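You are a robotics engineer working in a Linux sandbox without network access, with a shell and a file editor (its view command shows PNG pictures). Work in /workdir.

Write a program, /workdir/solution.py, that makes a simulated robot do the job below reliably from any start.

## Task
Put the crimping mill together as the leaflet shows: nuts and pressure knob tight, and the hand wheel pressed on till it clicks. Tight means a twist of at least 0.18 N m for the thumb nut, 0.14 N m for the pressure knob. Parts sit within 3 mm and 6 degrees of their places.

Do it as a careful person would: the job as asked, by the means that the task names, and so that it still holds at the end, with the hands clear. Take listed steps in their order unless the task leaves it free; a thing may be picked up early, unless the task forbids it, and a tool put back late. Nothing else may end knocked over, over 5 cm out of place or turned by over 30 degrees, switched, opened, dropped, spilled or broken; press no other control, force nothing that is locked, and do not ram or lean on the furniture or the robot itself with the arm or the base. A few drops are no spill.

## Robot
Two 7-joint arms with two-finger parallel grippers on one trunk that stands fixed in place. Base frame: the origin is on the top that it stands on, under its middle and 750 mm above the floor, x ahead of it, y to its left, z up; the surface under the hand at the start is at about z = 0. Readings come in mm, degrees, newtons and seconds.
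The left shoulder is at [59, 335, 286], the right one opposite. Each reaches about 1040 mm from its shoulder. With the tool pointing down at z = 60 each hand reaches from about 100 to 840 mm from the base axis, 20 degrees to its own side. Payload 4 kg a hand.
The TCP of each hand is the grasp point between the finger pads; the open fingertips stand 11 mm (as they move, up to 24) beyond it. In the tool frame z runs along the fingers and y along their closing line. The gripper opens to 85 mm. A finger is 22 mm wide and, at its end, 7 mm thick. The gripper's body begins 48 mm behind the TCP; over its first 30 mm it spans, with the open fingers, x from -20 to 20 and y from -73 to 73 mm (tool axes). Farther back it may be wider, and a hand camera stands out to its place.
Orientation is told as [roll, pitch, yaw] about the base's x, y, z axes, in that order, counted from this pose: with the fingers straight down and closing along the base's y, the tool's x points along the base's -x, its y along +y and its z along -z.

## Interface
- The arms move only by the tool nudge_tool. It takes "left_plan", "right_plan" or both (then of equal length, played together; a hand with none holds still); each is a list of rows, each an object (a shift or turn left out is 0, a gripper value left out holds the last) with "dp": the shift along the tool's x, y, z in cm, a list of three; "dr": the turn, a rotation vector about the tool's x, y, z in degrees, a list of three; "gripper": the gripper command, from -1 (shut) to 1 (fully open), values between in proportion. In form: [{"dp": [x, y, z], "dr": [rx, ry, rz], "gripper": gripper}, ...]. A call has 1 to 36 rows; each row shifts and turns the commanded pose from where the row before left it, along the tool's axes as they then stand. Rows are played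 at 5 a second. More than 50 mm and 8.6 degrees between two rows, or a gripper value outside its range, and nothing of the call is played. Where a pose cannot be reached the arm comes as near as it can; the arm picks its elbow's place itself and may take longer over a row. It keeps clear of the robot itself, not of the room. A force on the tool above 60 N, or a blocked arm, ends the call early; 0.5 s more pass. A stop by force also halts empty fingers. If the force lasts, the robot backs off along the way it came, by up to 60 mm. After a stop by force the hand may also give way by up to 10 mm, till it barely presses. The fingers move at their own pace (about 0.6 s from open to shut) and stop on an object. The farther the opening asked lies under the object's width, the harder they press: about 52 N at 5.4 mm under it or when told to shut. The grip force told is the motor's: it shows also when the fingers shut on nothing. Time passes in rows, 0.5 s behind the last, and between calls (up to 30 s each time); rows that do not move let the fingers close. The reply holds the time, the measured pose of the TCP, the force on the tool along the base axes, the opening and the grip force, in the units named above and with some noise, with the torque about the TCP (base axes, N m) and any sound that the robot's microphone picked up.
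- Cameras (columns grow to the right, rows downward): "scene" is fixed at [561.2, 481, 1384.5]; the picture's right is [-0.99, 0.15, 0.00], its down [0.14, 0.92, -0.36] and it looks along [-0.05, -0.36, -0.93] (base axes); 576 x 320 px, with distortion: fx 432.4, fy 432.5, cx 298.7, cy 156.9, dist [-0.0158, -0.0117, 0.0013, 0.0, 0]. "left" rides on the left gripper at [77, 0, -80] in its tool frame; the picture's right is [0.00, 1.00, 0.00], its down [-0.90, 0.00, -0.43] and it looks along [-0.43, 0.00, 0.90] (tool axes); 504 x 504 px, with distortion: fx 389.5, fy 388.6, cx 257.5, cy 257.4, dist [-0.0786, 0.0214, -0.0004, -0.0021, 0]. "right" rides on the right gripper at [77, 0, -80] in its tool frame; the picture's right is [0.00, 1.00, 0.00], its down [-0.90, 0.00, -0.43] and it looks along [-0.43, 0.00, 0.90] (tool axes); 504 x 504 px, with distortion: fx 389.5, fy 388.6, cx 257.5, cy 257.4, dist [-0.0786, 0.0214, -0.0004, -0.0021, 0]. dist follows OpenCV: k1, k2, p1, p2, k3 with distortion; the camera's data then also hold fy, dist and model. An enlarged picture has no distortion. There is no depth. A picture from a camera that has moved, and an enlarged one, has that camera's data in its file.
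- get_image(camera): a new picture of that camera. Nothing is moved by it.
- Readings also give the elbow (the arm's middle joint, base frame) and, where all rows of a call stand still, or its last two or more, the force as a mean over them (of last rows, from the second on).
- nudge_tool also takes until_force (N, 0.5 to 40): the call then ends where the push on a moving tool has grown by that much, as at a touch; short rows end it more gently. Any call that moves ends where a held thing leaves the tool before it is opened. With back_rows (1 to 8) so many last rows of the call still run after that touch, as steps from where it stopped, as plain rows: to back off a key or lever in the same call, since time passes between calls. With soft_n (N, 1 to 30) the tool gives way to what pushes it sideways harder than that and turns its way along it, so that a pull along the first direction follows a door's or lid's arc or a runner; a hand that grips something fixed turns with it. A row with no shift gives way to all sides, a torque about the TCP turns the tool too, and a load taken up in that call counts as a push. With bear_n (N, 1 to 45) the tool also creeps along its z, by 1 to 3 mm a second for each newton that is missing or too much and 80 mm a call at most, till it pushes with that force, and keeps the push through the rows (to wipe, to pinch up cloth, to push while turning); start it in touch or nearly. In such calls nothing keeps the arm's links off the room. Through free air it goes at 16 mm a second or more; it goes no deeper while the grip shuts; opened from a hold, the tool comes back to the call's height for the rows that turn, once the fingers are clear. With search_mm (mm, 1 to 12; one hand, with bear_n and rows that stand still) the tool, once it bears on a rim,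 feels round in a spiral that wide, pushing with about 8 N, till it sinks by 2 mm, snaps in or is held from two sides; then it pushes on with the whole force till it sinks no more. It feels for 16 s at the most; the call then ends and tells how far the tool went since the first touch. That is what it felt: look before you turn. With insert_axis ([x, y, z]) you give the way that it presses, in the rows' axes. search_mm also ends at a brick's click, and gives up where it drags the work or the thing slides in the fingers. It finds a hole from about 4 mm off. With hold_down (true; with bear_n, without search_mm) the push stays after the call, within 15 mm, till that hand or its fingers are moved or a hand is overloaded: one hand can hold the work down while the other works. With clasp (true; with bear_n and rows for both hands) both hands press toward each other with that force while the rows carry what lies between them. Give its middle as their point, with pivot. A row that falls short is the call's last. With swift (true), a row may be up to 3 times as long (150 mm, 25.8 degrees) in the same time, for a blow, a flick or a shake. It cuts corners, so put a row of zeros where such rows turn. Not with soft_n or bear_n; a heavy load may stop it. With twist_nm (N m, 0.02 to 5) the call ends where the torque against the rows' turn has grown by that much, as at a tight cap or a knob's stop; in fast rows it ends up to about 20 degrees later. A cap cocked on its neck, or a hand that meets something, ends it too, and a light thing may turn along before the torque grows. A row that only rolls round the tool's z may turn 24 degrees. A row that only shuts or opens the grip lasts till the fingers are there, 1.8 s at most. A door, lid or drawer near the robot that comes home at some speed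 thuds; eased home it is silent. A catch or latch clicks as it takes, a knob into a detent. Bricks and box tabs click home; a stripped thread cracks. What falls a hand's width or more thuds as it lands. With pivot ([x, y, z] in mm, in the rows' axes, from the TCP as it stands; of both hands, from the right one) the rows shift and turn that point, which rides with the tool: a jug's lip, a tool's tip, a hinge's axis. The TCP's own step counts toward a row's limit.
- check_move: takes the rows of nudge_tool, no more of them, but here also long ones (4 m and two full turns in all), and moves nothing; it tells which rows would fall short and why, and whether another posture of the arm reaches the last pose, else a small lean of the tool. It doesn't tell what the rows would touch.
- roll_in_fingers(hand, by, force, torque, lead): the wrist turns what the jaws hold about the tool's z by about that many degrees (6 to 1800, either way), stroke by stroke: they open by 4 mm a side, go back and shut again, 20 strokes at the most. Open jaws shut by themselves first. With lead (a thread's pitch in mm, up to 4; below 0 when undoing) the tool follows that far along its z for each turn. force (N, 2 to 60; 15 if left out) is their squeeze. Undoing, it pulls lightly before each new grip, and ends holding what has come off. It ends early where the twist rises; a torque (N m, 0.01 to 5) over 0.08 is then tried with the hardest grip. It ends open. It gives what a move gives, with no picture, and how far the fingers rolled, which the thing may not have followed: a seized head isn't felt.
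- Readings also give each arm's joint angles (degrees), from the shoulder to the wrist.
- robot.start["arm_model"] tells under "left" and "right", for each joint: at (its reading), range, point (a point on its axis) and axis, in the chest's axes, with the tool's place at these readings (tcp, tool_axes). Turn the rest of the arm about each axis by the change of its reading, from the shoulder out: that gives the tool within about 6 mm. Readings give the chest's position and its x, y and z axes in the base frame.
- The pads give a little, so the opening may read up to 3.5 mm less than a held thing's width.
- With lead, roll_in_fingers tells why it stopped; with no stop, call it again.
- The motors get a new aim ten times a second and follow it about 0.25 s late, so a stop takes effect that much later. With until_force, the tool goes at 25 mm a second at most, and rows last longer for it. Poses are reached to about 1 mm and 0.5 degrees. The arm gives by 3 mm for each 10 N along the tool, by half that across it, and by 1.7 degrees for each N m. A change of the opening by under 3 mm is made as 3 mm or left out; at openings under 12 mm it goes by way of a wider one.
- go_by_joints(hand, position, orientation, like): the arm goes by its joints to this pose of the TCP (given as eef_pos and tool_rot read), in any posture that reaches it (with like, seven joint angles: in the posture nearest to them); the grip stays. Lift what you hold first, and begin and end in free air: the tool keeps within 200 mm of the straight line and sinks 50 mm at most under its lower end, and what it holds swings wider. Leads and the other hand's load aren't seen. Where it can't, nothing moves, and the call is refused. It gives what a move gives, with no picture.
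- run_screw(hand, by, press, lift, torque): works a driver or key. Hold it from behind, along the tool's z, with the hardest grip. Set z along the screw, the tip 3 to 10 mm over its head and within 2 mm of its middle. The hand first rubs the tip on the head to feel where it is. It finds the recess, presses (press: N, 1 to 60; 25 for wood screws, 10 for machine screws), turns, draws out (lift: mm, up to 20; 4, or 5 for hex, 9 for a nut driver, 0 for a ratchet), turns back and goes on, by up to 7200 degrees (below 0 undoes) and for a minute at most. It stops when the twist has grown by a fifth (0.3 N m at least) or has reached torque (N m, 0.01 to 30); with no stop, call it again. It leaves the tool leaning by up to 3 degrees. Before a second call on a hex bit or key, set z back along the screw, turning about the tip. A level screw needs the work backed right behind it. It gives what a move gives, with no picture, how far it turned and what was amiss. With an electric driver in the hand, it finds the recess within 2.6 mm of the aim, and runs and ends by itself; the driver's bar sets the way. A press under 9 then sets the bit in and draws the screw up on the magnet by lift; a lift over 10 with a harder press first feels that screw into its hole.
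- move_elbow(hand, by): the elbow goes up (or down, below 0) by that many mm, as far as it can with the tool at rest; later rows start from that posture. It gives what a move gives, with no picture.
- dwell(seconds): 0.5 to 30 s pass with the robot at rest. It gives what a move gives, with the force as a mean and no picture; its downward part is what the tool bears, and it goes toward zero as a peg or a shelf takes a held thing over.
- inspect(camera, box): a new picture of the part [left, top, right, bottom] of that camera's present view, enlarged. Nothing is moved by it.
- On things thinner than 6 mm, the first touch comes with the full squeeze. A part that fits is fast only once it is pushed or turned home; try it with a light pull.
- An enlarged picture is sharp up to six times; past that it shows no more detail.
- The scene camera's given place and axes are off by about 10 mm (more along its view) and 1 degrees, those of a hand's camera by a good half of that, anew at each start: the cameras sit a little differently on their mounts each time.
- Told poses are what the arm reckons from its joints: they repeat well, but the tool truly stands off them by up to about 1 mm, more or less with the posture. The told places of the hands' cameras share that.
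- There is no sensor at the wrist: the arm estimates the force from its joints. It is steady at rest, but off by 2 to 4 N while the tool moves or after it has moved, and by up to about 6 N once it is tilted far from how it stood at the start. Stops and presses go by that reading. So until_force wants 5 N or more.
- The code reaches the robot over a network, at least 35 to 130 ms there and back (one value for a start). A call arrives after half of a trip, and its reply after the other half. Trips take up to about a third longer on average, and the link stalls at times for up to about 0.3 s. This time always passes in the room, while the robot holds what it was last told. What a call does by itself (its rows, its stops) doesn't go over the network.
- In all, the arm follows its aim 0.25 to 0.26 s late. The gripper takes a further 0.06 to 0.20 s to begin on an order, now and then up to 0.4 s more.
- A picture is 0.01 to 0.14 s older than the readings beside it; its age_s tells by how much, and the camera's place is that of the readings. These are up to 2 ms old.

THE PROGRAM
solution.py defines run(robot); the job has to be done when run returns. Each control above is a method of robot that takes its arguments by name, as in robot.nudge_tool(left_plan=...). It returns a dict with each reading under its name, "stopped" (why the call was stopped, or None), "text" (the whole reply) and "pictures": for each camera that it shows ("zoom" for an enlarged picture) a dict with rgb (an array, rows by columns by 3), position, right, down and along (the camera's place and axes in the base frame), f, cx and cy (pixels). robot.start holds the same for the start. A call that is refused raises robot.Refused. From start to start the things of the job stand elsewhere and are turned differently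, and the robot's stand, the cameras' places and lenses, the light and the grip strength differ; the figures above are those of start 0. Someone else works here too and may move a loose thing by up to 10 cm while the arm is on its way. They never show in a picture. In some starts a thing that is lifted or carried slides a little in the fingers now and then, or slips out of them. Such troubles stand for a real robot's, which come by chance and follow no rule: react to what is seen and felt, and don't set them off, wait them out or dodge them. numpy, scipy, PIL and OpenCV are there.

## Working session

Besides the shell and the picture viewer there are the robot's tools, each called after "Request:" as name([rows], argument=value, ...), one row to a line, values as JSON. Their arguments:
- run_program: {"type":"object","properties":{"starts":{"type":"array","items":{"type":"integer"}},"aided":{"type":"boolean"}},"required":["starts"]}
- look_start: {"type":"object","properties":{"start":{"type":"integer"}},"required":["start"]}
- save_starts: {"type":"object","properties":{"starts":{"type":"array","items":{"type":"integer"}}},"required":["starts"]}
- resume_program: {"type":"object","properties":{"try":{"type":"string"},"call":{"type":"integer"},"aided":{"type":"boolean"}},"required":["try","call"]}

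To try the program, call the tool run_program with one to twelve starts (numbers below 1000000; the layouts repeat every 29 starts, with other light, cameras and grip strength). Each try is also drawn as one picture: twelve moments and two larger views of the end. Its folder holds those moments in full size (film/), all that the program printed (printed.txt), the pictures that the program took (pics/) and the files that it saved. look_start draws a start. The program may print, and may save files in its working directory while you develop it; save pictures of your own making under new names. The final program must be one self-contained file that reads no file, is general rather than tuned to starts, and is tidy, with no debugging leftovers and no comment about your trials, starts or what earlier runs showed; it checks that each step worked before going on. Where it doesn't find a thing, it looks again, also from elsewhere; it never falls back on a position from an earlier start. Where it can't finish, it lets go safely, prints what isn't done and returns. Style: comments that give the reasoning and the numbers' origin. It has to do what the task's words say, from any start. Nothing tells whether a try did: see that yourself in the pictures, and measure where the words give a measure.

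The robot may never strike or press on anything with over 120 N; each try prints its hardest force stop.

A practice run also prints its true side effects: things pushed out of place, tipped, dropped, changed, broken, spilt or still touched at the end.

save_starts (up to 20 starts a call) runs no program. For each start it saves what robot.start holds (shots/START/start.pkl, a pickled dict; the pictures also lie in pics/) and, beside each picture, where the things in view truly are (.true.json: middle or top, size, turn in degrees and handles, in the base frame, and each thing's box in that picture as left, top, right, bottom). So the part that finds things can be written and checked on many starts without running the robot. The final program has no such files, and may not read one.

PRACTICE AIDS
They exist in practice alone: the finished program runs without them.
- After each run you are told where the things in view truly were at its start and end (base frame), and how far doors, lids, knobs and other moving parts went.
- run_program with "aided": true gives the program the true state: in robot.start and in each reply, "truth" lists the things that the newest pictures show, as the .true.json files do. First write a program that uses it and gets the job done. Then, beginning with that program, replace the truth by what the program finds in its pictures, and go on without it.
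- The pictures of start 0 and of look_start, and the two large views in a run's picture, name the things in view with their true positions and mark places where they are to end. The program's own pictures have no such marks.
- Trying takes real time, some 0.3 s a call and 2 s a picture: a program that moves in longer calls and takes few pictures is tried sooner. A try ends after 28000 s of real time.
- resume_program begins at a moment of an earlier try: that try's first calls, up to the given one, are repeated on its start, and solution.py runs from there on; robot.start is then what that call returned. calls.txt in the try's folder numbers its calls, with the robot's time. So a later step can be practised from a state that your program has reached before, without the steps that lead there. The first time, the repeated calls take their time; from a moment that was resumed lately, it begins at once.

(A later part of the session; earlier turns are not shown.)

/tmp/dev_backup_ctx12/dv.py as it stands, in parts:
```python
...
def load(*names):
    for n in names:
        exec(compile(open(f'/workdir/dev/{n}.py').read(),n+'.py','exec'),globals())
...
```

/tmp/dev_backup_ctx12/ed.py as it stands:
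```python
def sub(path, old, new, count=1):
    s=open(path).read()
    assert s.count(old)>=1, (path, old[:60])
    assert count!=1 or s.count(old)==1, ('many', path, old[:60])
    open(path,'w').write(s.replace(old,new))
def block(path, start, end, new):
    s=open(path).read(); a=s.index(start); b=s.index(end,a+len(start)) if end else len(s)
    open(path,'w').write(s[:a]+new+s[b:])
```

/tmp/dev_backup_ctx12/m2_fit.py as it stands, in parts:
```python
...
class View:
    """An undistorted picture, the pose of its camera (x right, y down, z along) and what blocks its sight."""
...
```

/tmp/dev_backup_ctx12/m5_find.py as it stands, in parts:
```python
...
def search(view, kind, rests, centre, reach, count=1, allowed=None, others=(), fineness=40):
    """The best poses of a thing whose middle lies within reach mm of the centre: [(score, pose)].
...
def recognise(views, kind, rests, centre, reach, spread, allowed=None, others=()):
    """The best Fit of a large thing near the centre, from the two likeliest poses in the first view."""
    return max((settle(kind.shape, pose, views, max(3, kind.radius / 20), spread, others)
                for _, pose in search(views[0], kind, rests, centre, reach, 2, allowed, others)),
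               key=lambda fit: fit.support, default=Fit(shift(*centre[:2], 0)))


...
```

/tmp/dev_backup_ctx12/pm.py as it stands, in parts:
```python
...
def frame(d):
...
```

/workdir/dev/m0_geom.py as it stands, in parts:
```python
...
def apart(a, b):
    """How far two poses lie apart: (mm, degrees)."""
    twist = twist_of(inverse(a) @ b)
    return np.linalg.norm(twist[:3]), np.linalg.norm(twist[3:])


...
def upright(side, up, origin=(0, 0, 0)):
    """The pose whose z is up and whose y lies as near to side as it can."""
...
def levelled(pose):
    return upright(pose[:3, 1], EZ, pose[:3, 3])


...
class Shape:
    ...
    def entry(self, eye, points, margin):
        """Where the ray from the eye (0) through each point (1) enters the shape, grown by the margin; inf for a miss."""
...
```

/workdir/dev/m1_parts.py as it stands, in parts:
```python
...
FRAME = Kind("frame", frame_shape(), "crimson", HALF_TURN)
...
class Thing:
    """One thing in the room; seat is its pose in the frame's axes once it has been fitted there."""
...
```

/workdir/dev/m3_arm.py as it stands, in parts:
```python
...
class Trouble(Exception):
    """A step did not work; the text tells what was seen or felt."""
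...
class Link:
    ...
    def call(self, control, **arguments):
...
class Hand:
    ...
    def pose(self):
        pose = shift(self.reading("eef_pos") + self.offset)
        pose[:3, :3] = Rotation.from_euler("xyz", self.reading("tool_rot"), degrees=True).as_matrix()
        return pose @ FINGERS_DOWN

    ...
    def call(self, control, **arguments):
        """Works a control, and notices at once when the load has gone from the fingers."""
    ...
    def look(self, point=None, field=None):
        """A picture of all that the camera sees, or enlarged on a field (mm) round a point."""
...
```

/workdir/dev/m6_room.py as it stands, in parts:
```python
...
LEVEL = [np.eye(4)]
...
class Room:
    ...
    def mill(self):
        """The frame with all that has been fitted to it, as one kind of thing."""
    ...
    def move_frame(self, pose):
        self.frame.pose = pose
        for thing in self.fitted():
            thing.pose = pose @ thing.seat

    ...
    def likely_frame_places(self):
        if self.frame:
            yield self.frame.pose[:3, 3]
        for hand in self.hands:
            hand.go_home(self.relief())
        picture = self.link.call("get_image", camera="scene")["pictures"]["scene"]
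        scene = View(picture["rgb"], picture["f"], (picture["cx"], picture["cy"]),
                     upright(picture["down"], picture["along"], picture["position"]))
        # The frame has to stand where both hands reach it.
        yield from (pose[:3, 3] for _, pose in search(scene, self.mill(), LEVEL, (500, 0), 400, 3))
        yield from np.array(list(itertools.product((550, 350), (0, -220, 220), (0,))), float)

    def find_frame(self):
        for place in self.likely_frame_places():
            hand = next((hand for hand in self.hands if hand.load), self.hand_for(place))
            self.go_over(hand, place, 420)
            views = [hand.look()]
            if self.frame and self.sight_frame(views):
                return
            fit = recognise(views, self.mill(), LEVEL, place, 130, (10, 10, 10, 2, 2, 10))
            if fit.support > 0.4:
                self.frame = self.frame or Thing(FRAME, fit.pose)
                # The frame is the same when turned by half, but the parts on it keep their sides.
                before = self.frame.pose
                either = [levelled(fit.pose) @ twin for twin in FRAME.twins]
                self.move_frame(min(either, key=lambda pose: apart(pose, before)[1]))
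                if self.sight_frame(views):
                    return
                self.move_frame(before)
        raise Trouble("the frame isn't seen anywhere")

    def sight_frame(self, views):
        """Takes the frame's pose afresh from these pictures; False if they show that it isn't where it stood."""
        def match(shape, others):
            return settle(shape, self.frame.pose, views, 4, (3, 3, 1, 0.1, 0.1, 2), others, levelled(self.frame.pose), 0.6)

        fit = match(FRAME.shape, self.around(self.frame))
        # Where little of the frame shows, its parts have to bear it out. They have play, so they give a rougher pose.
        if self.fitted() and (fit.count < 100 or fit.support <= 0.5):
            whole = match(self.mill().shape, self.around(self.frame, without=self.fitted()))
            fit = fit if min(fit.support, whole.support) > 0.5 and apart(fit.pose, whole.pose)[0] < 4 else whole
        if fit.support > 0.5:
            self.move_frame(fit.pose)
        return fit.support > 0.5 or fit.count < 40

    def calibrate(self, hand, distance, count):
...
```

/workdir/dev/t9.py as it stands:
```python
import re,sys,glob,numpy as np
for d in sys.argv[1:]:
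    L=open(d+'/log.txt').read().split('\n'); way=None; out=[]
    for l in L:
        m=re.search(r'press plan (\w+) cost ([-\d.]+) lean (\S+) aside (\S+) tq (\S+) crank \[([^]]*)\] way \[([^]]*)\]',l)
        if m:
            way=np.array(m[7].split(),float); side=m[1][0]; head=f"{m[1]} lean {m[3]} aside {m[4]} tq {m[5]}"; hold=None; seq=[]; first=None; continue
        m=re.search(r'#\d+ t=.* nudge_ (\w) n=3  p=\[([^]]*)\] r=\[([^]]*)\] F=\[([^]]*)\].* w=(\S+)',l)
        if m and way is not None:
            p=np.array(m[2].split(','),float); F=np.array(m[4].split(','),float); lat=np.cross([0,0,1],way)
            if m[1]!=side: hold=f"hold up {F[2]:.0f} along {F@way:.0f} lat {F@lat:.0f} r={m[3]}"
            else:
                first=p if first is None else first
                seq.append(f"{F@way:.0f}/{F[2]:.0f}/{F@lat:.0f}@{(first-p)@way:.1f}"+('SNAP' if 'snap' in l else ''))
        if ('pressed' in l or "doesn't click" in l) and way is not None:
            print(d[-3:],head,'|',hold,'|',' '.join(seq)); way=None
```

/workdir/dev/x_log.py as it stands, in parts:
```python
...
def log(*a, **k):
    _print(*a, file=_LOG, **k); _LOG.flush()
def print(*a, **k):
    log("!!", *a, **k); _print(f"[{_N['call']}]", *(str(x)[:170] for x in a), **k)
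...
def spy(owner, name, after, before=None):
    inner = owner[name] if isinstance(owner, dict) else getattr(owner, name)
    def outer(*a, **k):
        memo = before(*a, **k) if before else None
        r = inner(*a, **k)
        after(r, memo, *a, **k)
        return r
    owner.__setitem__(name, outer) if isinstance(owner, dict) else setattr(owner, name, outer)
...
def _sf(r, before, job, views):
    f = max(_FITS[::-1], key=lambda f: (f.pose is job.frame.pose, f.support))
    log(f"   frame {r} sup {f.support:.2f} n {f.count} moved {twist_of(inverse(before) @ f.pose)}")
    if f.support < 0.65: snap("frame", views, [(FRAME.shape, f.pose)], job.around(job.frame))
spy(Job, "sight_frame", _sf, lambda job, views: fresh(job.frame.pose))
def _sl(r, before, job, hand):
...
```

```bash
cd /workdir/dev; export OMP_NUM_THREADS=1; cp -r /workdir/dev /tmp/dev_backup_ctx14 2>/dev/null; cat > _e.py <<'EOF'
from ed import *
sub('m6_room.py', '''        picture = self.link.call("get_image", camera="scene")["pictures"]["scene"]
        scene = View(picture["rgb"], picture["f"], (picture["cx"], picture["cy"]),
                     upright(picture["down"], picture["along"], picture["position"]))
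        # The frame has to stand where both hands reach it.
        yield from (pose[:3, 3] for _, pose in search(scene, self.mill(), LEVEL, (500, 0), 400, 3))
        yield from np.array(list(itertools.product((550, 350), (0, -220, 220), (0,))), float)
''', '''        # A hand at rest may hide the frame from the scene camera, so the picture from the start is searched as well.
        found = []
        for reply in (self.link.call("get_image", camera="scene"), self.link.robot.start):
            picture = reply["pictures"]["scene"]
            scene = View(picture["rgb"], picture["f"], (picture["cx"], picture["cy"]),
                         upright(picture["down"], picture["along"], picture["position"]))
            found += search(scene, self.mill(), LEVEL, (500, 0), 400, 3)    # it has to stand where both hands reach it
        yield from (pose[:3, 3] for _, pose in sorted(found, key=lambda entry: -entry[0]))
        yield from np.array(list(itertools.product((500, 320, 680), (0, -200, 200), (0,))), float)
''')
sub('m6_room.py', '''            views = [hand.look()]
            if self.frame and self.sight_frame(views):
                return
            fit = recognise(views, self.mill(), LEVEL, place, 130, (10, 10, 10, 2, 2, 10))
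            if fit.support > 0.4:
                self.frame = self.frame or Thing(FRAME, fit.pose)
                # The frame is the same when turned by half, but the parts on it keep their sides.
                before = self.frame.pose
                either = [levelled(fit.pose) @ twin for twin in FRAME.twins]
                self.move_frame(min(either, key=lambda pose: apart(pose, before)[1]))
                if self.sight_frame(views):
                    return
                self.move_frame(before)
        raise Trouble("the frame isn't seen anywhere")

    def sight_frame(self, views):
        """Takes the frame's pose afresh from these pictures; False if they show that it isn't where it stood."""
''', '''            views, known = [hand.look()], self.frame
            if known and self.match_frame(views).support > 0.5:
                return
            fit = recognise(views, self.mill(), LEVEL, place, 130, (10, 10, 10, 2, 2, 10))
            if fit.support > 0.4:
                self.frame = known or Thing(FRAME, fit.pose)
                # The frame is the same when turned by half, but the parts on it keep their sides.
                before = self.frame.pose
                either = [levelled(fit.pose) @ twin for twin in FRAME.twins]
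                self.move_frame(min(either, key=lambda pose: apart(pose, before)[1]))
                if self.match_frame(views).support > 0.55:      # the yoke has the frame's colour, and matches up to 0.45
                    return
                self.move_frame(before)
                self.frame = known
        raise Trouble("the frame isn't seen anywhere")

    def sight_frame(self, views):
        """Takes the frame's pose afresh from these pictures; False if they show that it isn't where it stood."""
        fit = self.match_frame(views)
        return fit.support > 0.5 or fit.count < 40

    def match_frame(self, views):
        """The frame's Fit near its known pose, which is taken over if the pictures bear it out."""
''')
sub('m6_room.py', '''            self.move_frame(fit.pose)
        return fit.support > 0.5 or fit.count < 40
''', '''            self.move_frame(fit.pose)
        return fit
''')
sub('x_log.py', '''    log(f"   frame {r} sup''', '''    log(f"   frame {r.support > 0.5 or r.count < 40} sup''')
sub('x_log.py', '''spy(Job, "sight_frame", _sf''', '''spy(Job, "match_frame", _sf''')
EOF
python3 _e.py
cat > t10.py <<'EOF'
from dv import *
import json
xs=[]
for s in range(29):
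    st=pickle.load(open(f'/workdir/shots/{s}/start.pkl','rb'))
    tr=json.load(open(f'/workdir/shots/{s}/pics/000_scene.true.json'))
    tr=tr if isinstance(tr,list) else tr.get('things',tr)
    fr=[t for t in tr if 'frame' in t['name']]
    p=st['pictures']['scene']
    v=View(p['rgb'],p['f'],(p['cx'],p['cy']),upright(p['down'],p['along'],p['position']))
    r=search(v,FRAME,LEVEL,(500,0),400,3)
    print(s,[(t.get('middle') or t.get('top')) for t in fr][:1],[(round(float(a),2),b[:2,3].round()) for a,b in r])
for n in ('009','000'):
    f=f'/workdir/runs/035_start152/pics/{n}_scene.png'; j=json.load(open(f[:-4]+'.json'))
    v=View(np.ascontiguousarray(cv2.imread(f)[:,:,::-1]),j['f'],(j['cx'],j['cy']),upright(j['down'],j['along'],j['position']))
    print(n,[(round(float(a),2),b[:2,3].round()) for a,b in search(v,FRAME,LEVEL,(500,0),400,3)])
EOF
python3 t10.py
```

```text
0 [None] [(0.55, array([ 436., -107.])), (0.36, array([ 442., -107.])), (0.3, array([436., -98.]))]
1 [None] [(0.52, array([433., -12.])), (0.38, array([442.,   0.])), (0.36, array([442.,  -9.]))]
2 [None] [(0.53, array([470.,  -8.])), (0.39, array([467.,  14.])), (0.37, array([502.,  -2.]))]
3 [None] [(0.61, array([ 548., -100.])), (0.39, array([ 551., -112.])), (0.34, array([ 545., -106.]))]
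4 [None] [(0.64, array([437., -85.])), (0.45, array([437., -79.])), (0.4, array([427., -69.]))]
5 [None] [(0.65, array([573.,   1.])), (0.42, array([591.,  11.])), (0.41, array([566.,  -2.]))]
6 [None] [(0.63, array([ 576., -218.])), (0.42, array([ 588., -201.])), (0.4, array([ 585., -201.]))]
7 [None] [(0.54, array([406.,   1.])), (0.54, array([388.,   9.])), (0.37, array([367.,  15.]))]
8 [None] [(0.56, array([501.,  21.])), (0.44, array([521.,  -2.])), (0.42, array([527.,  21.]))]
9 [None] [(0.56, array([ 486., -173.])), (0.46, array([ 502., -199.])), (0.35, array([ 498., -199.]))]
10 [None] [(0.58, array([492.,  36.])), (0.41, array([514.,  36.])), (0.32, array([502.,  27.]))]
11 [None] [(0.52, array([457., -52.])), (0.37, array([451., -43.])), (0.31, array([469., -43.]))]
12 [None] [(0.56, array([491., -24.])), (0.38, array([494., -21.])), (0.33, array([479., -12.]))]
13 [None] [(0.52, array([530., -14.])), (0.4, array([533.,   8.])), (0.36, array([524.,   1.]))]
14 [None] [(0.48, array([ 524., -218.])), (0.43, array([ 505., -211.])), (0.39, array([ 524., -224.]))]
15 [None] [(0.53, array([499.,  30.])), (0.39, array([499.,  30.])), (0.37, array([499.,  21.]))]
16 [None] [(0.55, array([476., -21.])), (0.42, array([499., -18.])), (0.37, array([476.,   5.]))]
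17 [None] [(0.62, array([400., -42.])), (0.36, array([415., -30.])), (0.34, array([403., -48.]))]
18 [None] [(0.58, array([ 542., -146.])), (0.46, array([ 554., -161.])), (0.38, array([ 548., -146.]))]
19 [None] [(0.59, array([436., -46.])), (0.36, array([451., -78.])), (0.36, array([445., -52.]))]
20 [None] [(0.69, array([533., -24.])), (0.41, array([530., -21.])), (0.39, array([539.,   2.]))]
21 [None] [(0.6, array([452., -76.])), (0.32, array([461., -73.])), (0.3, array([455., -57.]))]
22 [None] [(0.55, array([521., -79.])), (0.38, array([539., -66.])), (0.36, array([501., -66.]))]
23 [None] [(0.62, array([581., -31.])), (0.4, array([602., -56.])), (0.35, array([558., -15.]))]
24 [None] [(0.59, array([421.,  48.])), (0.38, array([434.,  57.])), (0.34, array([421.,  30.]))]
25 [None] [(0.66, array([488., -49.])), (0.34, array([479., -61.])), (0.34, array([497., -81.]))]
26 [None] [(0.3, array([427., -43.])), (0.22, array([460., -64.])), (0.2, array([433., -49.]))]
27 [None] [(0.59, array([437., -66.])), (0.29, array([446., -66.])), (0.28, array([440., -51.]))]
28 [None] [(0.56, array([ 470., -112.])), (0.37, array([ 482., -127.])), (0.32, array([ 464., -143.]))]
009 [(0.15, array([200., 142.])), (0.15, array([219., 106.])), (0.14, array([200.,  76.]))]
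000 [(0.5, array([436., -42.])), (0.32, array([439.,  -1.])), (0.31, array([421., -30.]))]
```

```bash
cd /workdir/runs; for d in 035_start{148,162,170,171,172,173,194}; do echo "=== $d"; grep -E '^!!|NOTE' $d/log.txt | grep -v 'heard' | cut -c1-220; done; python3 /workdir/dev/t9.py 035_start{148,162,170,171,172,173,194} 2>&1 | cut -c1-250
```

```text
=== 035_start148
!! Trying again: the thumb nut has left the fingers.
!! Trying again: the pressure knob isn't seen where it lay.
!! Trying again: the fingers met something on their way down to the pressure knob.
!! missing [] 1967.9 3872
=== 035_start162
!! Trying again: the delivery table isn't seen where it lay.
!! Trying again: the paper guide isn't seen in the fingers as it was taken.
!! Trying again: the left hand stays 120 mm and 55 degrees short of its goal.
!! missing [] 1909.8 3193
=== 035_start170
!! Trying again: the fingers met something on their way down to the paper guide.
!! Trying again: the fingers met something on their way down to the paper guide.
!! Trying again: the fingers met something on their way down to the paper guide.
!! missing [] 1551.0 2710
=== 035_start171
!! missing [] 1555.0 2771
=== 035_start172
!! Trying again: the thumb nut isn't seen where it lay.
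!! Trying again: the thumb nut isn't seen where it lay.
!! missing [] 1843.8 3212
=== 035_start173
!! Trying again: the hand wheel doesn't click.
!! missing [] 1505.7 2752
=== 035_start194
!! Trying again: go_by_joints was refused: it found no way there; nothing moved.
!! Trying again: the lower roller has left the fingers.
!! Trying again: the lower roller can be neither gripped nor dragged free.
!! Trying again: the top bearing has left the fingers.
!! missing [] 1833.6 3022
148 left lean 20 aside -20 tq 8.4 | hold up 0 along -1 lat -1 r=0.0, -24.0, 67.7 | 6/-1/3@0.0 9/-0/4@0.5 13/-0/4@0.7 17/1/6@1.1 21/2/7@1.5 24/3/9@2.0SNAP 9/0/4@1.4 4/-0/2@1.2 4/-1/3@1.1 1/0/3@0.2
162 left lean 20 aside 30 tq 7.3 | hold up 29 along -6 lat 1 r=-1.0, -23.2, 131.4 | 2/1/-2@0.0 11/2/-3@25.8 16/5/-4@25.9 24/7/-6@26.2 29/8/-6@26.5 33/12/-7@27.7SNAP 1/0/-3@25.6
170 left lean 20 aside 20 tq 5.3 | hold up 1 along -0 lat 3 r=0.0, -24.0, 140.8 | 9/-1/-1@0.0 16/1/-2@0.4 22/5/-3@1.6SNAP 1/-4/-1@-1.6
171 right lean 20 aside -20 tq 5.9 | hold up 1 along -2 lat 2 r=0.2, -23.9, -134.0 | 9/5/0@0.0 16/6/0@0.4 23/8/1@0.7 31/10/2@0.8 38/14/3@2.1SNAP -0/2/-2@-2.8
172 left lean 52 aside -0 tq 7.5 | hold up 1 along 0 lat -3 r=-17.3, -16.9, 36.3 | 2/1/-0@0.0 6/-0/0@0.4 11/-1/-0@0.6 17/-2/-2@0.7 20/-0/-2@0.9 25/-2/-1@1.2 31/0/1@1.8SNAP 7/0/1@1.3 3/-0/2@1.1
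173 right lean 20 aside 10 tq 5.9 | hold up 3 along 2 lat 1 r=9.5, -5.9, 175.3 | -0/0/-1@0.0
173 left lean 20 aside 10 tq 4.0 | hold up 0 along -1 lat 1 r=-0.1, -12.1, 176.1 | 8/2/-3@0.0 14/4/-4@0.2 20/5/-5@0.5 25/6/-6@0.7 30/8/-7@2.2SNAP 4/2/-1@0.8 0/0/-0@-0.2
194 left lean 20 aside -20 tq 6.3 | hold up 27 along -6 lat 1 r=-0.8, -10.3, 147.8 | 9/-0/1@0.0 15/2/2@0.2 23/4/2@0.8 27/6/1@1.8SNAP -1/-0/0@-0.1
```

```bash
cd /workdir/runs; echo 173; grep -n "doesn't click" 035_start173/log.txt; awk '/#58[0-9] |#59[0-9] |#60[0-2] |press plan/' 035_start173/log.txt | cut -c1-260 | tail -32; echo; echo 162;  awk '/#63[0-9] |#62[5-9] /' 035_start162/log.txt | cut -c1-290
```

```text
173
630:!! Trying again: the hand wheel doesn't click.
   press plan right cost 1.6 lean 20 aside 10 tq 5.9 crank [-0.    0.86 -0.51] way [-1.    0.07 -0.  ] tcp [ 381.32 -118.09   51.08]
      #580 t=1394.7 real=4.6 nudge_ r n=11 {'until_force': 8} p=[380.7, -117.7, 50.8] r=[10.6, 19.4, 179.7] F=[0.5, 1.4, 1.0] M=[0.01, 0.43, -0.05] w=35.6 g=0.2 ["stopped in row 11 (right hand): the force on the tool changed by as much as was asked; the comman
      #581 t=1396.0 real=4.2 nudge_ l n=1  p=[421.0, 594.3, 366.4] r=[0.0, 0.2, -144.2] F=[-1.4, 0.4, -1.5] M=[0.0, -0.32, -0.2] w=5.3 g=0.1 
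      #582 t=1402.5 real=24.2 nudge_ l n=29  p=[549.6, -114.5, 132.5] r=[8.5, -8.5, 175.2] F=[0.7, -0.2, 1.4] M=[0.01, 0.04, -0.3] w=5.3 g=0.1  j=[40, 60, 10, 42, -21, 83, -27]
      #583 t=1404.2 real=6.7 nudge_ l n=6 {'until_force': 6} p=[549.9, -114.6, 124.3] r=[8.5, -8.5, 175.2] F=[-1.7, 1.1, 0.8] M=[-0.11, -0.36, -0.23] w=5.3 g=0.1 ["stopped in row 6 (left hand): the force on the tool changed by as much as was asked; the command
      #584 t=1405.4 real=5.6 nudge_ l n=3  p=[549.8, -114.6, 124.2] r=[8.5, -8.3, 175.2] F=[-2.3, 2.0, 6.0] M=[-0.05, -0.45, -0.23] w=5.3 g=0.0 
      #585 t=1406.6 real=5.1 nudge_ l n=3  p=[549.7, -114.5, 124.1] r=[8.6, -8.0, 175.2] F=[-1.9, 2.7, 9.8] M=[-0.04, -0.46, -0.21] w=5.3 g=0.0 
      #586 t=1407.7 real=4.9 nudge_ l n=3  p=[549.5, -114.0, 123.7] r=[8.8, -7.6, 175.2] F=[0.2, 2.0, 13.6] M=[-0.03, -0.5, -0.27] w=5.3 g=0.0 
      #587 t=1408.9 real=5.4 nudge_ l n=3  p=[549.4, -114.4, 123.7] r=[8.8, -7.4, 175.3] F=[-0.1, 2.8, 17.3] M=[0.02, -0.51, -0.23] w=5.3 g=0.1 
      #588 t=1410.0 real=5.3 nudge_ l n=3  p=[549.4, -110.6, 122.5] r=[8.7, -7.1, 175.4] F=[0.8, 5.0, 20.1] M=[0.22, -0.54, -0.26] w=5.9 g=1.0 
      #589 t=1411.2 real=5.7 nudge_ l n=3  p=[549.3, -109.2, 122.0] r=[8.9, -6.8, 175.5] F=[3.0, 4.4, 23.9] M=[0.16, -0.58, -0.27] w=6.8 g=2.9 
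      #590 t=1413.0 real=9.3 nudge_ l n=3  p=[548.4, -109.4, 121.9] r=[9.4, -6.2, 175.4] F=[5.4, -0.5, 21.1] M=[-0.6, -0.34, -0.24] w=7.7 g=8.1 
      #591 t=1414.9 real=9.8 nudge_ l n=3  p=[548.1, -110.5, 121.6] r=[9.7, -6.0, 175.2] F=[4.3, 0.7, 29.4] M=[-0.18, -0.66, 0.02] w=8.4 g=6.7 
      #592 t=1415.9 real=5.5 nudge_ r n=3  p=[380.7, -117.7, 51.0] r=[10.6, 19.2, 179.7] F=[0.4, 1.2, 0.5] M=[0.0, 0.41, -0.05] w=35.6 g=0.0 ['stopped in row 1 (left hand): the held thing left the tool; the commanded pose is now the measured one']
      #593 t=1417.3 real=5.9 nudge_ r n=4  p=[356.9, -117.0, 51.1] r=[10.7, 19.7, 179.8] F=[0.8, 1.1, 1.3] M=[0.19, 0.28, -0.1] w=35.6 g=0.0 
      #594 t=1418.4 real=5.7 nudge_ l n=3  p=[548.1, -112.2, 123.8] r=[9.5, -5.9, 175.3] F=[-2.0, -0.8, 2.9] M=[0.01, -0.33, -0.08] w=5.3 g=0.0 
      #595 t=1420.0 real=2.5 nudge_ l n=5  p=[548.4, -111.7, 174.1] r=[9.5, -6.0, 175.4] F=[-1.7, 0.3, 0.7] M=[-0.07, -0.3, -0.15] w=5.3 g=0.0 
      #596 t=1426.3 real=4.3 nudge_ l n=28  p=[420.0, 596.0, 364.1] r=[-0.1, -0.2, -144.2] F=[-1.2, -0.2, 0.0] M=[-0.04, -0.3, -0.09] w=5.3 g=0.1  j=[-13, 20, 36, 74, -12, 89, 12]
      #597 t=1428.0 real=1.3 move_e l n=0 {'by': 300} p=[420.2, 595.6, 364.2] r=[-0.1, -0.2, -144.2] F=[-0.8, 1.7, -0.9] M=[-0.32, -0.19, -0.23] w=5.3 g=0.1 ['left hand out of reach, approached as far as the arm can: row 1']
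      #598 t=1429.6 real=1.1 nudge_ r n=5  p=[357.0, -116.6, 80.7] r=[10.7, 19.7, 179.7] F=[1.0, 0.5, 0.4] M=[0.03, 0.23, -0.2] w=35.6 g=0.1 
      #599 t=1430.8 real=0.7 nudge_ r n=1  p=[357.0, -116.5, 80.6] r=[10.7, 19.7, 179.7] F=[1.0, 0.4, 0.2] M=[0.04, 0.23, -0.2] w=84.7 g=0.1 
      #600 t=1432.1 real=0.9 nudge_ l n=1  p=[420.2, 595.5, 364.0] r=[-0.1, -0.2, -144.2] F=[-0.8, 1.9, -1.0] M=[-0.33, -0.18, -0.23] w=85.1 g=0.0 
      #601 t=1432.9 real=0.5 nudge_ r n=1  p=[357.1, -116.5, 80.6] r=[10.7, 19.7, 179.8] F=[0.9, 0.4, 0.3] M=[0.05, 0.21, -0.2] w=84.7 g=0.0 
      #602 t=1435.4 real=1.6 nudge_ r n=9  p=[430.4, -128.9, 310.9] r=[-0.1, 30.0, 179.8] F=[1.8, 1.5, -0.7] M=[-0.12, 0.38, 0.01] w=84.7 g=0.1 
   press plan left cost 3.5 lean 20 aside 10 tq 4.0 crank [-0.01  0.84 -0.54] way [-1.    0.07 -0.  ] tcp [ 380.16 -116.95   51.56]
   press plan left cost 3.5 lean 20 aside 10 tq 4.0 crank [-0.01  0.84 -0.54] way [-1.    0.07 -0.  ] tcp [ 380.16 -116.95   51.56]

162
      #627 t=991.7 real=2.4 nudge_ l n=10  p=[-97.4, 247.3, 310.9] r=[-18.4, 24.1, 96.2] F=[-0.8, 1.4, -1.5] M=[-0.13, -0.19, 0.08] w=85.3 g=0.0  j=[82, -29, -70, 115, 2, 83, -68]
      #628 t=993.5 real=1.4 move_e l n=0 {'by': 300} p=[-97.3, 247.1, 311.1] r=[-18.4, 24.1, 96.3] F=[1.4, -0.6, -0.9] M=[0.09, 0.04, 0.09] w=85.3 g=0.1 ['left hand out of reach, approached as far as the arm can: row 1']
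      #633 t=1005.5 real=9.7 nudge_ l n=36  p=[180.2, 440.7, 283.5] r=[-3.6, -6.9, -82.4] F=[-0.7, 0.9, -1.8] M=[-0.1, -0.12, 0.09] w=85.3 g=0.0 ['left hand out of reach, approached as far as the arm can: row 32 (row 32: joint 1, 6 at its end (1 is at the shoulder); short by 8.0 mm and 2.0
      #634 t=1006.3 real=0.5 nudge_ l n=14  p=[180.3, 440.0, 279.9] r=[-3.6, -7.0, -84.1] F=[0.3, 2.2, 0.6] M=[-0.19, -0.04, 0.02] w=85.3 g=0.1 ['left hand out of reach, approached as far as the arm can: row 1 (row 1: joint 1, 6 at its end (1 is at the shoulder); short by 12.0 mm and 5.0 d
      #635 t=1007.2 real=0.5 move_e l n=0 {'by': 300} p=[180.3, 440.1, 280.0] r=[-3.6, -7.0, -84.1] F=[0.4, 2.2, 0.5] M=[-0.19, -0.02, 0.02] w=85.3 g=0.0 ['left hand out of reach, approached as far as the arm can: row 1']
      #636 t=1008.6 real=1.0 nudge_ l n=13  p=[186.0, 430.0, 232.6] r=[-5.1, -6.9, -104.8] F=[0.8, 2.0, 1.2] M=[-0.2, -0.01, 0.14] w=85.3 g=0.1 ['left hand out of reach, approached as far as the arm can: row 4 (row 4: joint 1, 6 at its end (1 is at the shoulder); short by 16.0 mm and 7.0 d
      #637 t=1009.5 real=0.5 move_e l n=0 {'by': 300} p=[186.0, 430.1, 232.9] r=[-5.0, -6.9, -104.7] F=[0.8, 2.0, 1.2] M=[-0.21, 0.0, 0.14] w=85.3 g=0.1 ['left hand out of reach, approached as far as the arm can: row 1']
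      #638 t=1010.3 real=0.5 nudge_ l n=9  p=[186.2, 428.4, 223.7] r=[-5.5, -6.9, -108.9] F=[0.2, 2.1, 0.3] M=[-0.19, -0.07, 0.04] w=85.3 g=0.0 ['left hand out of reach, approached as far as the arm can: row 1 (row 1: joint 1, 6 at its end (1 is at the shoulder); short by 8.0 mm and 3.0 de
      #639 t=1011.1 real=0.5 move_e l n=0 {'by': 300} p=[186.3, 428.8, 223.6] r=[-5.4, -7.0, -108.9] F=[0.5, 1.8, 1.4] M=[-0.13, -0.06, 0.04] w=85.3 g=0.0 ['left hand out of reach, approached as far as the arm can: row 1']
```

```bash
cd /workdir/runs; echo 170; sed -n '/== paper guide/,/== low bearing/p' 035_start170/log.txt | grep -vE '^   (frame True)' | cut -c1-230 | head -90
```

```text
170
== paper guide at call 131 t 259.1 real 836 cpu 199
      #132 t=269.8 real=6.4 nudge_ l n=29  p=[419.4, 594.4, 367.0] r=[0.0, 0.0, -144.1] F=[1.7, 0.7, -2.7] M=[0.14, 0.01, -0.09] w=85.1 g=0.1  j=[-20, 19, 24, 74, -8, 89, 8]
      #133 t=270.6 real=0.7 move_e l n=0 {'by': 300} p=[419.4, 594.0, 367.1] r=[0.0, 0.0, -144.1] F=[1.6, 0.6, -2.8] M=[0.15, -0.01, -0.08] w=85.1 g=0.0 ['left hand out of reach, approached as far as the arm can: row 1']
      #134 t=273.5 real=1.8 nudge_ r n=11  p=[442.5, -458.9, 85.1] r=[0.0, -0.1, 140.0] F=[-0.4, -1.7, -0.1] M=[0.22, -0.03, 0.17] w=85.1 g=0.1  j=[-3, 32, 22, 113, -19, 39, -3]
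      #136 t=274.9 real=0.8 nudge_ r n=3  p=[489.1, -497.0, 75.7] r=[0.0, -0.1, 140.0] F=[0.3, -1.2, 0.4] M=[0.05, 0.19, 0.01] w=85.1 g=0.0 
   read paper guide merit 0.77 at [ 489.6 -497.9   10.1] tilt 1 moved [ 0.42 -0.02  0.46 -0.49 -0.07 -0.16]
   plan paper guide  right cost 0.2 drop 1.0 tilt 1 lean 0 hold 1.00 w 8
      #138 t=277.8 real=1.7 nudge_ r n=1  p=[488.9, -496.7, 75.7] r=[0.0, 0.0, 140.0] F=[0.3, -1.2, 0.3] M=[0.04, 0.19, 0.01] w=17.5 g=0.0 
      #139 t=278.8 real=0.7 nudge_ r n=2  p=[488.6, -496.4, 66.4] r=[0.1, 0.7, 139.5] F=[-0.5, -0.9, 0.8] M=[0.06, -0.15, 0.14] w=17.5 g=0.1 
      #140 t=281.4 real=1.7 nudge_ r n=10 {'until_force': 8} p=[489.1, -496.6, 30.9] r=[0.1, 0.7, 139.5] F=[-0.5, -0.9, 1.0] M=[0.1, -0.03, 0.07] w=17.5 g=0.0  j=[-8, 43, 19, 105, -22, 36, 0]
      #141 t=282.6 real=0.9 nudge_ r n=1  p=[489.2, -496.6, 31.0] r=[0.1, 0.7, 139.5] F=[-0.4, -0.9, 1.1] M=[0.11, -0.03, 0.07] w=8.0 g=46.7 
      #142 t=284.6 real=1.9 nudge_ r n=7  p=[489.8, -496.7, 71.5] r=[0.1, 0.7, 139.5] F=[-0.7, 0.9, -0.2] M=[-0.12, -0.03, 0.04] w=8.0 g=46.5 
      #143 t=288.7 real=3.8 nudge_ r n=17  p=[507.2, 9.0, 152.2] r=[-0.1, 0.4, -129.3] F=[0.3, 0.4, 0.6] M=[-0.08, 0.19, 0.0] w=8.0 g=46.9  j=[36, 41, -2, 75, 1, 63, 13]
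      #145 t=289.9 real=1.0 nudge_ r n=2  p=[507.7, 8.3, 117.4] r=[-0.1, 0.4, -129.4] F=[0.2, -0.4, 0.9] M=[0.09, 0.05, 0.0] w=8.0 g=46.4 
      #146 t=291.1 real=1.1 nudge_ r n=3  p=[509.1, 7.8, 89.0] r=[0.2, 0.0, -129.3] F=[-0.9, -0.5, 0.6] M=[0.08, -0.15, 0.13] w=8.0 g=47.0 
   load firm 0.82 n 138 slid 0.88  moved [-0.3   0.13 -0.08 -0.02  0.76  0.19]
      #149 t=292.8 real=1.4 nudge_ r n=2  p=[509.4, 8.1, 83.2] r=[0.1, -0.6, -128.8] F=[-0.1, -0.8, 0.7] M=[0.22, -0.1, 0.12] w=8.0 g=46.9 
   load firm 0.83 n 139 slid 0.82  moved [ 0.11 -0.07  0.02 -0.03 -0.23 -0.06]
      #152 t=295.0 real=1.9 nudge_ r n=4 {'until_force': 8} p=[509.2, 8.1, 72.6] r=[0.1, -0.6, -128.8] F=[-0.3, -0.6, 0.7] M=[0.07, 0.11, 0.03] w=8.0 g=46.6 
   inserted [-0.07  0.43  1.36  0.26  0.15  0.32]
      #153 t=296.0 real=1.0 nudge_ r n=1  p=[509.2, 8.0, 72.6] r=[-0.2, -0.2, -128.8] F=[0.0, -0.4, 0.4] M=[0.07, 0.15, -0.02] w=11.8 g=0.0 
      #154 t=297.8 real=1.2 nudge_ r n=6  p=[509.0, 7.8, 107.0] r=[-0.2, -0.2, -128.8] F=[0.6, -1.2, -0.2] M=[0.05, 0.0, -0.08] w=11.8 g=0.1 
      #155 t=299.2 real=0.9 nudge_ r n=1  p=[509.0, 7.8, 106.7] r=[-0.2, -0.2, -128.8] F=[0.6, -1.1, -0.3] M=[0.06, 0.01, -0.08] w=85.1 g=0.0 
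   seat paper guide off [-0.51  0.06  1.    1.21  0.42  0.36] 8 [(0.94, 318, 51.9), (0.92, 318, 52.1), (0.91, 254, 51.4)]
== paper guide at call 157 t 299.2 real 879 cpu 206
      #158 t=307.4 real=4.9 nudge_ r n=18  p=[601.0, -470.5, 78.1] r=[-0.3, 0.6, -166.0] F=[1.0, -0.8, 0.7] M=[0.15, 0.08, 0.0] w=85.1 g=0.2  j=[-11, 46, 6, 80, -6, 53, 34]
      #160 t=308.8 real=0.8 nudge_ r n=3  p=[659.4, -454.9, 68.4] r=[-0.3, 0.3, -166.0] F=[0.8, -0.5, -0.4] M=[-0.05, 0.13, 0.05] w=85.1 g=0.0 
   read paper guide merit 0.70 at [ 657.5 -456.8    3.9] tilt 90 moved [ 0.07  0.17 -0.04  0.16  0.2  -0.1 ]
   plan paper guide PARK 90[ 345. -120.   19.] right cost 17.4 drop 0.0 tilt 55 lean 35 hold 0.21 w 20
      #162 t=317.9 real=4.5 nudge_ r n=1  p=[659.1, -455.1, 68.2] r=[-0.3, 0.3, -166.0] F=[0.7, -0.5, -0.3] M=[-0.05, 0.14, 0.05] w=28.9 g=0.1 
      #163 t=321.0 real=1.8 nudge_ r n=12  p=[659.2, -464.4, 54.9] r=[21.8, 39.5, 136.5] F=[0.8, -0.2, -0.5] M=[0.05, -0.21, -0.14] w=28.9 g=0.0  j=[36, 68, 55, 85, -9, 36, -54]
      #164 t=324.0 real=1.6 move_e r n=0 {'by': 300} p=[659.1, -464.8, 54.7] r=[21.9, 39.4, 136.5] F=[1.6, -0.3, -0.1] M=[0.0, 0.07, -0.23] w=28.9 g=0.1 ['right hand out of reach, approached as far as the arm can: row 1']
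      #165 t=325.6 real=1.0 nudge_ r n=5  p=[655.3, -447.4, 58.8] r=[-0.5, 54.9, 103.6] F=[1.4, 0.0, -1.4] M=[-0.02, 0.0, -0.29] w=28.9 g=0.1 
      #166 t=327.2 real=1.0 move_e r n=0 {'by': 300} p=[655.0, -448.0, 59.0] r=[-0.5, 54.9, 103.6] F=[1.5, -0.8, -0.7] M=[0.04, -0.04, -0.19] w=28.9 g=0.0 ['right hand out of reach, approached as far as the arm can: row 1']
      #167 t=329.8 real=2.0 nudge_ r n=10 {'until_force': 8} p=[655.6, -447.6, 24.6] r=[-0.3, 55.0, 103.7] F=[1.5, 0.3, 2.2] M=[-0.05, 0.14, -0.13] w=28.9 g=0.3  j=[16, 64, 4, 83, 67, 58, -141]
      #168 t=330.8 real=1.1 nudge_ r n=1  p=[655.4, -447.4, 23.8] r=[-0.6, 54.5, 103.5] F=[2.1, 0.5, 0.8] M=[-0.05, 0.13, -0.1] w=19.8 g=46.3 
      #169 t=332.8 real=1.7 nudge_ r n=7  p=[654.9, -447.7, 64.3] r=[-0.5, 54.5, 103.5] F=[1.4, 1.0, -0.9] M=[-0.13, -0.08, -0.25] w=19.8 g=46.2 
      #170 t=336.8 real=3.8 nudge_ r n=17  p=[362.3, -128.7, 54.3] r=[-0.2, -35.7, 150.0] F=[-1.1, -2.2, -0.1] M=[0.29, 0.04, -0.16] w=19.8 g=47.0  j=[-15, 58, -47, 100, 13, 57, -62]
      #171 t=338.7 real=1.6 move_e r n=0 {'by': 300} p=[362.1, -128.2, 53.7] r=[-0.1, -35.6, 149.9] F=[-1.0, -1.7, 0.2] M=[0.21, 0.01, -0.11] w=19.8 g=47.0 ['right hand out of reach, approached as far as the arm can: row 1']
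   load firm 0.73 n 386 slid 0.76  moved [-0.21  0.46 -0.1   0.18 -0.46  0.06]
      #174 t=342.0 real=2.5 nudge_ r n=9 {'until_force': 6} p=[362.2, -128.7, 27.1] r=[0.2, -35.1, 150.3] F=[-0.8, -2.0, 4.3] M=[0.37, 0.03, 0.02] w=19.8 g=46.6 
      #175 t=343.0 real=0.8 nudge_ r n=1  p=[363.0, -128.7, 25.8] r=[0.1, -35.1, 150.3] F=[0.1, -1.4, 2.0] M=[0.24, 0.02, -0.01] w=24.3 g=0.3 
      #176 t=345.0 real=1.1 nudge_ r n=7  p=[361.8, -128.9, 66.8] r=[0.1, -35.1, 150.3] F=[-0.5, -0.9, 0.0] M=[0.12, 0.05, -0.13] w=24.3 g=0.1 
      #177 t=346.4 real=0.8 nudge_ r n=1  p=[361.8, -128.9, 66.6] r=[0.1, -35.1, 150.3] F=[-0.5, -0.8, -0.1] M=[0.1, 0.06, -0.13] w=85.1 g=0.1 
      #178 t=351.1 real=2.5 nudge_ r n=19  p=[416.4, -593.8, 365.8] r=[-0.2, 0.1, 143.7] F=[0.5, -1.2, 0.6] M=[0.19, 0.15, 0.03] w=85.1 g=0.0  j=[-38, 18, -2, 74, 0, 88, 0]
      #179 t=352.0 real=0.5 move_e r n=0 {'by': 300} p=[416.4, -593.4, 365.9] r=[-0.1, 0.2, 143.7] F=[0.6, -1.2, 0.6] M=[0.18, 0.15, 0.04] w=85.1 g=0.0 ['right hand out of reach, approached as far as the arm can: row 1']
      #180 t=358.3 real=3.3 nudge_ l n=28  p=[335.2, -142.2, 120.2] r=[-0.5, -40.1, -119.1] F=[1.4, -0.8, -2.3] M=[0.05, 0.35, 0.18] w=85.1 g=0.0  j=[35, 42, -5, 99, -54, 47, -59]
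      #182 t=359.6 real=0.7 nudge_ l n=3  p=[355.7, -102.8, 105.7] r=[-0.3, -40.0, -119.8] F=[1.4, -0.8, -1.5] M=[0.17, 0.17, 0.19] w=85.1 g=0.1 
   read paper guide merit 0.70 at [ 343.7 -120.    19.2] tilt 92 moved [ 1.62  0.52 -0.51  2.05  0.28 -0.25]
   plan paper guide  left cost 4.5 drop 1.0 tilt 37 lean 55 hold 0.88 w 8
      #184 t=362.9 real=1.7 nudge_ l n=1  p=[355.6, -103.0, 105.8] r=[-0.3, -40.0, -119.8] F=[1.6, -0.7, -1.3] M=[0.16, 0.19, 0.18] w=16.7 g=0.1 
      #185 t=364.4 real=0.9 nudge_ l n=4  p=[354.2, -103.3, 72.8] r=[0.1, -37.3, -119.4] F=[0.4, -1.2, -1.0] M=[0.19, 0.03, 0.23] w=16.7 g=0.1 
      #186 t=366.8 real=1.6 nudge_ l n=11 {'until_force': 8} p=[354.1, -102.7, 39.2] r=[0.7, -36.6, -119.6] F=[0.9, 0.7, 0.2] M=[0.19, 0.0, 0.28] w=16.7 g=0.0 ["stopped in row 9 (left hand): the force on the tool changed by as muc
      #187 t=368.2 real=0.9 nudge_ l n=4  p=[354.0, -103.0, 72.8] r=[-0.2, -37.5, -119.6] F=[1.3, 0.4, -1.4] M=[0.01, 0.28, 0.19] w=16.7 g=0.0 
!! Trying again: the fingers met something on their way down to the paper guide.
      #188 t=369.6 real=0.7 nudge_ l n=1  p=[354.1, -103.0, 72.9] r=[-0.2, -37.5, -119.6] F=[1.4, 0.4, -1.4] M=[0.01, 0.27, 0.18] w=85.1 g=0.1 
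      #189 t=370.4 real=0.4 nudge_ r n=1  p=[416.5, -593.4, 365.9] r=[-0.1, 0.2, 143.7] F=[0.6, -1.3, 0.5] M=[0.2, 0.15, 0.02] w=85.1 g=0.2 
      #190 t=376.9 real=3.3 nudge_ l n=29  p=[422.8, 594.4, 366.6] r=[-0.2, -0.3, -144.1] F=[0.3, -1.1, -1.1] M=[0.29, -0.14, -0.01] w=85.1 g=0.0  j=[-19, 19, 26, 73, -8, 89, 8]
      #191 t=377.8 real=0.5 move_e l n=0 {'by': 300} p=[422.8, 594.1, 366.8] r=[-0.2, -0.2, -144.1] F=[0.3, -1.1, -0.8] M=[0.29, -0.14, -0.02] w=85.1 g=0.0 ['left hand out of reach, approached as far as the arm can: row 1']
      #192 t=382.7 real=2.6 nudge_ r n=21  p=[456.5, -0.1, 311.6] r=[3.0, 30.1, 140.7] F=[2.0, -1.4, -0.6] M=[0.08, 0.07, 0.02] w=85.1 g=0.0  j=[43, 34, -25, 70, 41, 91, -109]
      #193 t=383.9 real=0.8 move_e r n=0 {'by': 300} p=[456.5, -0.5, 311.7] r=[2.9, 30.0, 140.7] F=[1.6, -0.4, -0.9] M=[-0.06, 0.04, -0.09] w=85.1 g=0.0 ['right hand out of reach, approached as far as the arm can: row 1']
== paper guide at call 194 t 383.9 real 958 cpu 221
      #195 t=389.2 real=2.9 nudge_ r n=21  p=[419.8, -595.4, 364.1] r=[0.0, -0.2, 143.9] F=[-0.1, 0.6, 0.3] M=[-0.17, 0.04, 0.03] w=85.1 g=0.0  j=[-27, 18, 14, 74, -4, 88, 4]
      #196 t=390.1 real=0.5 move_e r n=0 {'by': 300} p=[420.1, -594.9, 364.0] r=[0.0, -0.2, 143.9] F=[-0.1, 0.8, 0.4] M=[-0.19, 0.02, 0.03] w=85.1 g=0.1 ['right hand out of reach, approached as far as the arm can: row 1']
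      #197 t=396.5 real=3.6 nudge_ l n=28  p=[329.7, -144.3, 118.5] r=[0.4, -37.0, -119.8] F=[2.2, -0.6, -1.4] M=[0.18, 0.38, 0.1] w=85.1 g=0.0  j=[38, 41, -4, 99, -51, 45, -62]
      #199 t=397.9 real=0.7 nudge_ l n=3  p=[352.8, -102.3, 88.4] r=[0.3, -37.0, -119.7] F=[1.0, -0.9, -1.4] M=[0.07, 0.25, 0.23] w=85.1 g=0.1 
   read paper guide merit 0.83 at [ 343.8 -119.7   19.3] tilt 90 moved [ 0.07 -0.06  0.39 -1.72 -0.01 -0.05]
   plan paper guide  left cost 7.4 drop 1.0 tilt 35 lean 55 hold 0.88 w 8
      #201 t=401.0 real=1.5 nudge_ l n=1  p=[352.9, -102.4, 88.6] r=[0.4, -37.0, -119.8] F=[1.0, -1.1, -1.7] M=[0.08, 0.27, 0.2] w=16.7 g=0.1 
      #202 t=402.4 real=0.8 nudge_ l n=4  p=[353.0, -101.9, 69.3] r=[0.1, -35.5, -119.6] F=[1.5, 0.1, -3.5] M=[-0.07, 0.39, 0.26] w=16.7 g=0.1 
      #203 t=405.1 real=1.8 nudge_ l n=11 {'until_force': 8} p=[353.9, -102.9, 31.6] r=[0.7, -34.7, -120.0] F=[0.6, -0.6, -2.0] M=[0.06, 0.1, 0.16] w=16.7 g=0.1 ["stopped in row 10 (left hand): the force on the tool changed by as 
      #204 t=406.5 real=1.0 nudge_ l n=4  p=[353.0, -102.4, 70.9] r=[-0.1, -35.5, -119.5] F=[2.0, -0.4, -1.2] M=[0.2, 0.24, -0.08] w=16.7 g=0.0 
!! Trying again: the fingers met something on their way down to the paper guide.
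      #205 t=408.1 real=0.9 nudge_ l n=1  p=[353.0, -102.4, 70.6] r=[-0.2, -35.5, -119.5] F=[2.0, -0.5, -1.3] M=[0.2, 0.24, -0.08] w=85.1 g=0.0 
      #206 t=408.9 real=0.5 nudge_ r n=1  p=[420.1, -594.7, 363.9] r=[0.0, -0.2, 143.9] F=[-0.1, 0.8, 0.4] M=[-0.18, 0.03, 0.03] w=85.1 g=0.0 
      #207 t=415.4 real=3.4 nudge_ l n=29  p=[418.0, 596.1, 363.1] r=[0.3, -0.2, -143.7] F=[2.4, -1.1, -2.1] M=[0.33, 0.19, 0.06] w=85.1 g=0.0  j=[-22, 19, 23, 74, -7, 88, 7]
      #208 t=416.3 real=0.5 move_e l n=0 {'by': 300} p=[418.0, 596.2, 363.0] r=[0.3, -0.1, -143.7] F=[2.3, -1.0, -2.0] M=[0.32, 0.16, 0.06] w=85.1 g=0.0 ['left hand out of reach, approached as far as the arm can: row 1']
      #209 t=417.3 real=0.6 nudge_ r n=2  p=[419.0, -594.7, 366.0] r=[0.0, -0.2, 143.9] F=[0.3, 0.5, 0.0] M=[-0.09, 0.04, 0.07] w=85.1 g=0.0 
      #210 t=418.2 real=0.6 move_e r n=0 {'by': 300} p=[419.1, -594.7, 365.9] r=[0.0, -0.2, 143.9] F=[0.3, 0.4, 0.0] M=[-0.1, 0.04, 0.07] w=85.1 g=0.1 ['right hand out of reach, approached as far as the arm can: row 1']
      #211 t=423.1 real=2.7 nudge_ r n=21  p=[455.7, -0.5, 309.9] r=[2.7, 30.1, 140.7] F=[1.8, -0.3, -0.1] M=[-0.02, 0.05, -0.06] w=85.1 g=0.1  j=[50, 32, -13, 71, 36, 88, -106]
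== paper guide at call 212 t 423.1 real 985 cpu 224
      #213 t=432.4 real=4.8 nudge_ r n=21  p=[421.0, -594.2, 366.8] r=[0.1, -0.1, 144.0] F=[0.3, 0.4, 0.4] M=[0.07, 0.15, 0.06] w=85.1 g=0.0  j=[-28, 18, 13, 73, -4, 89, 4]
      #214 t=433.3 real=0.6 move_e r n=0 {'by': 300} p=[420.8, -593.8, 367.1] r=[0.1, 0.0, 144.0] F=[0.4, 0.4, 0.6] M=[0.06, 0.16, 0.05] w=85.1 g=0.1 ['right hand out of reach, approached as far as the arm can: row 1']
      #215 t=439.6 real=3.5 nudge_ l n=28  p=[326.0, -144.0, 116.7] r=[0.1, -35.2, -119.9] F=[-1.4, -1.2, -2.1] M=[0.14, -0.11, 0.37] w=85.1 g=0.1  j=[38, 40, -6, 99, -48, 43, -66]
      #216 t=440.4 real=0.5 move_e l n=0 {'by': 300} p=[326.0, -144.1, 116.6] r=[0.1, -35.2, -119.8] F=[-1.5, -1.3, -2.0] M=[0.17, -0.12, 0.37] w=85.1 g=0.0 ['left hand out of reach, approached as far as the arm can: row 1']
      #217 t=441.5 real=0.6 nudge_ l n=2  p=[329.8, -144.8, 118.1] r=[-0.5, -35.4, -119.0] F=[-0.4, -1.6, -1.6] M=[0.14, 0.09, 0.24] w=85.1 g=0.0 
      #219 t=442.8 real=0.8 nudge_ l n=3  p=[353.1, -102.4, 88.9] r=[-0.2, -35.8, -119.2] F=[2.3, -0.8, -3.1] M=[-0.09, 0.3, 0.08] w=85.1 g=0.0 
   read paper guide merit 0.84 at [ 343.7 -120.    19.5] tilt 92 moved [-0.1   0.17 -0.34  2.02 -0.12 -0.14]
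   plan paper guide  left cost 10.5 drop 1.0 tilt 37 lean 55 hold 0.88 w 8
      #221 t=450.4 real=3.9 nudge_ l n=1  p=[353.2, -102.6, 89.1] r=[-0.1, -35.7, -119.2] F=[2.2, -0.8, -3.1] M=[-0.09, 0.29, 0.1] w=16.3 g=0.0 
```

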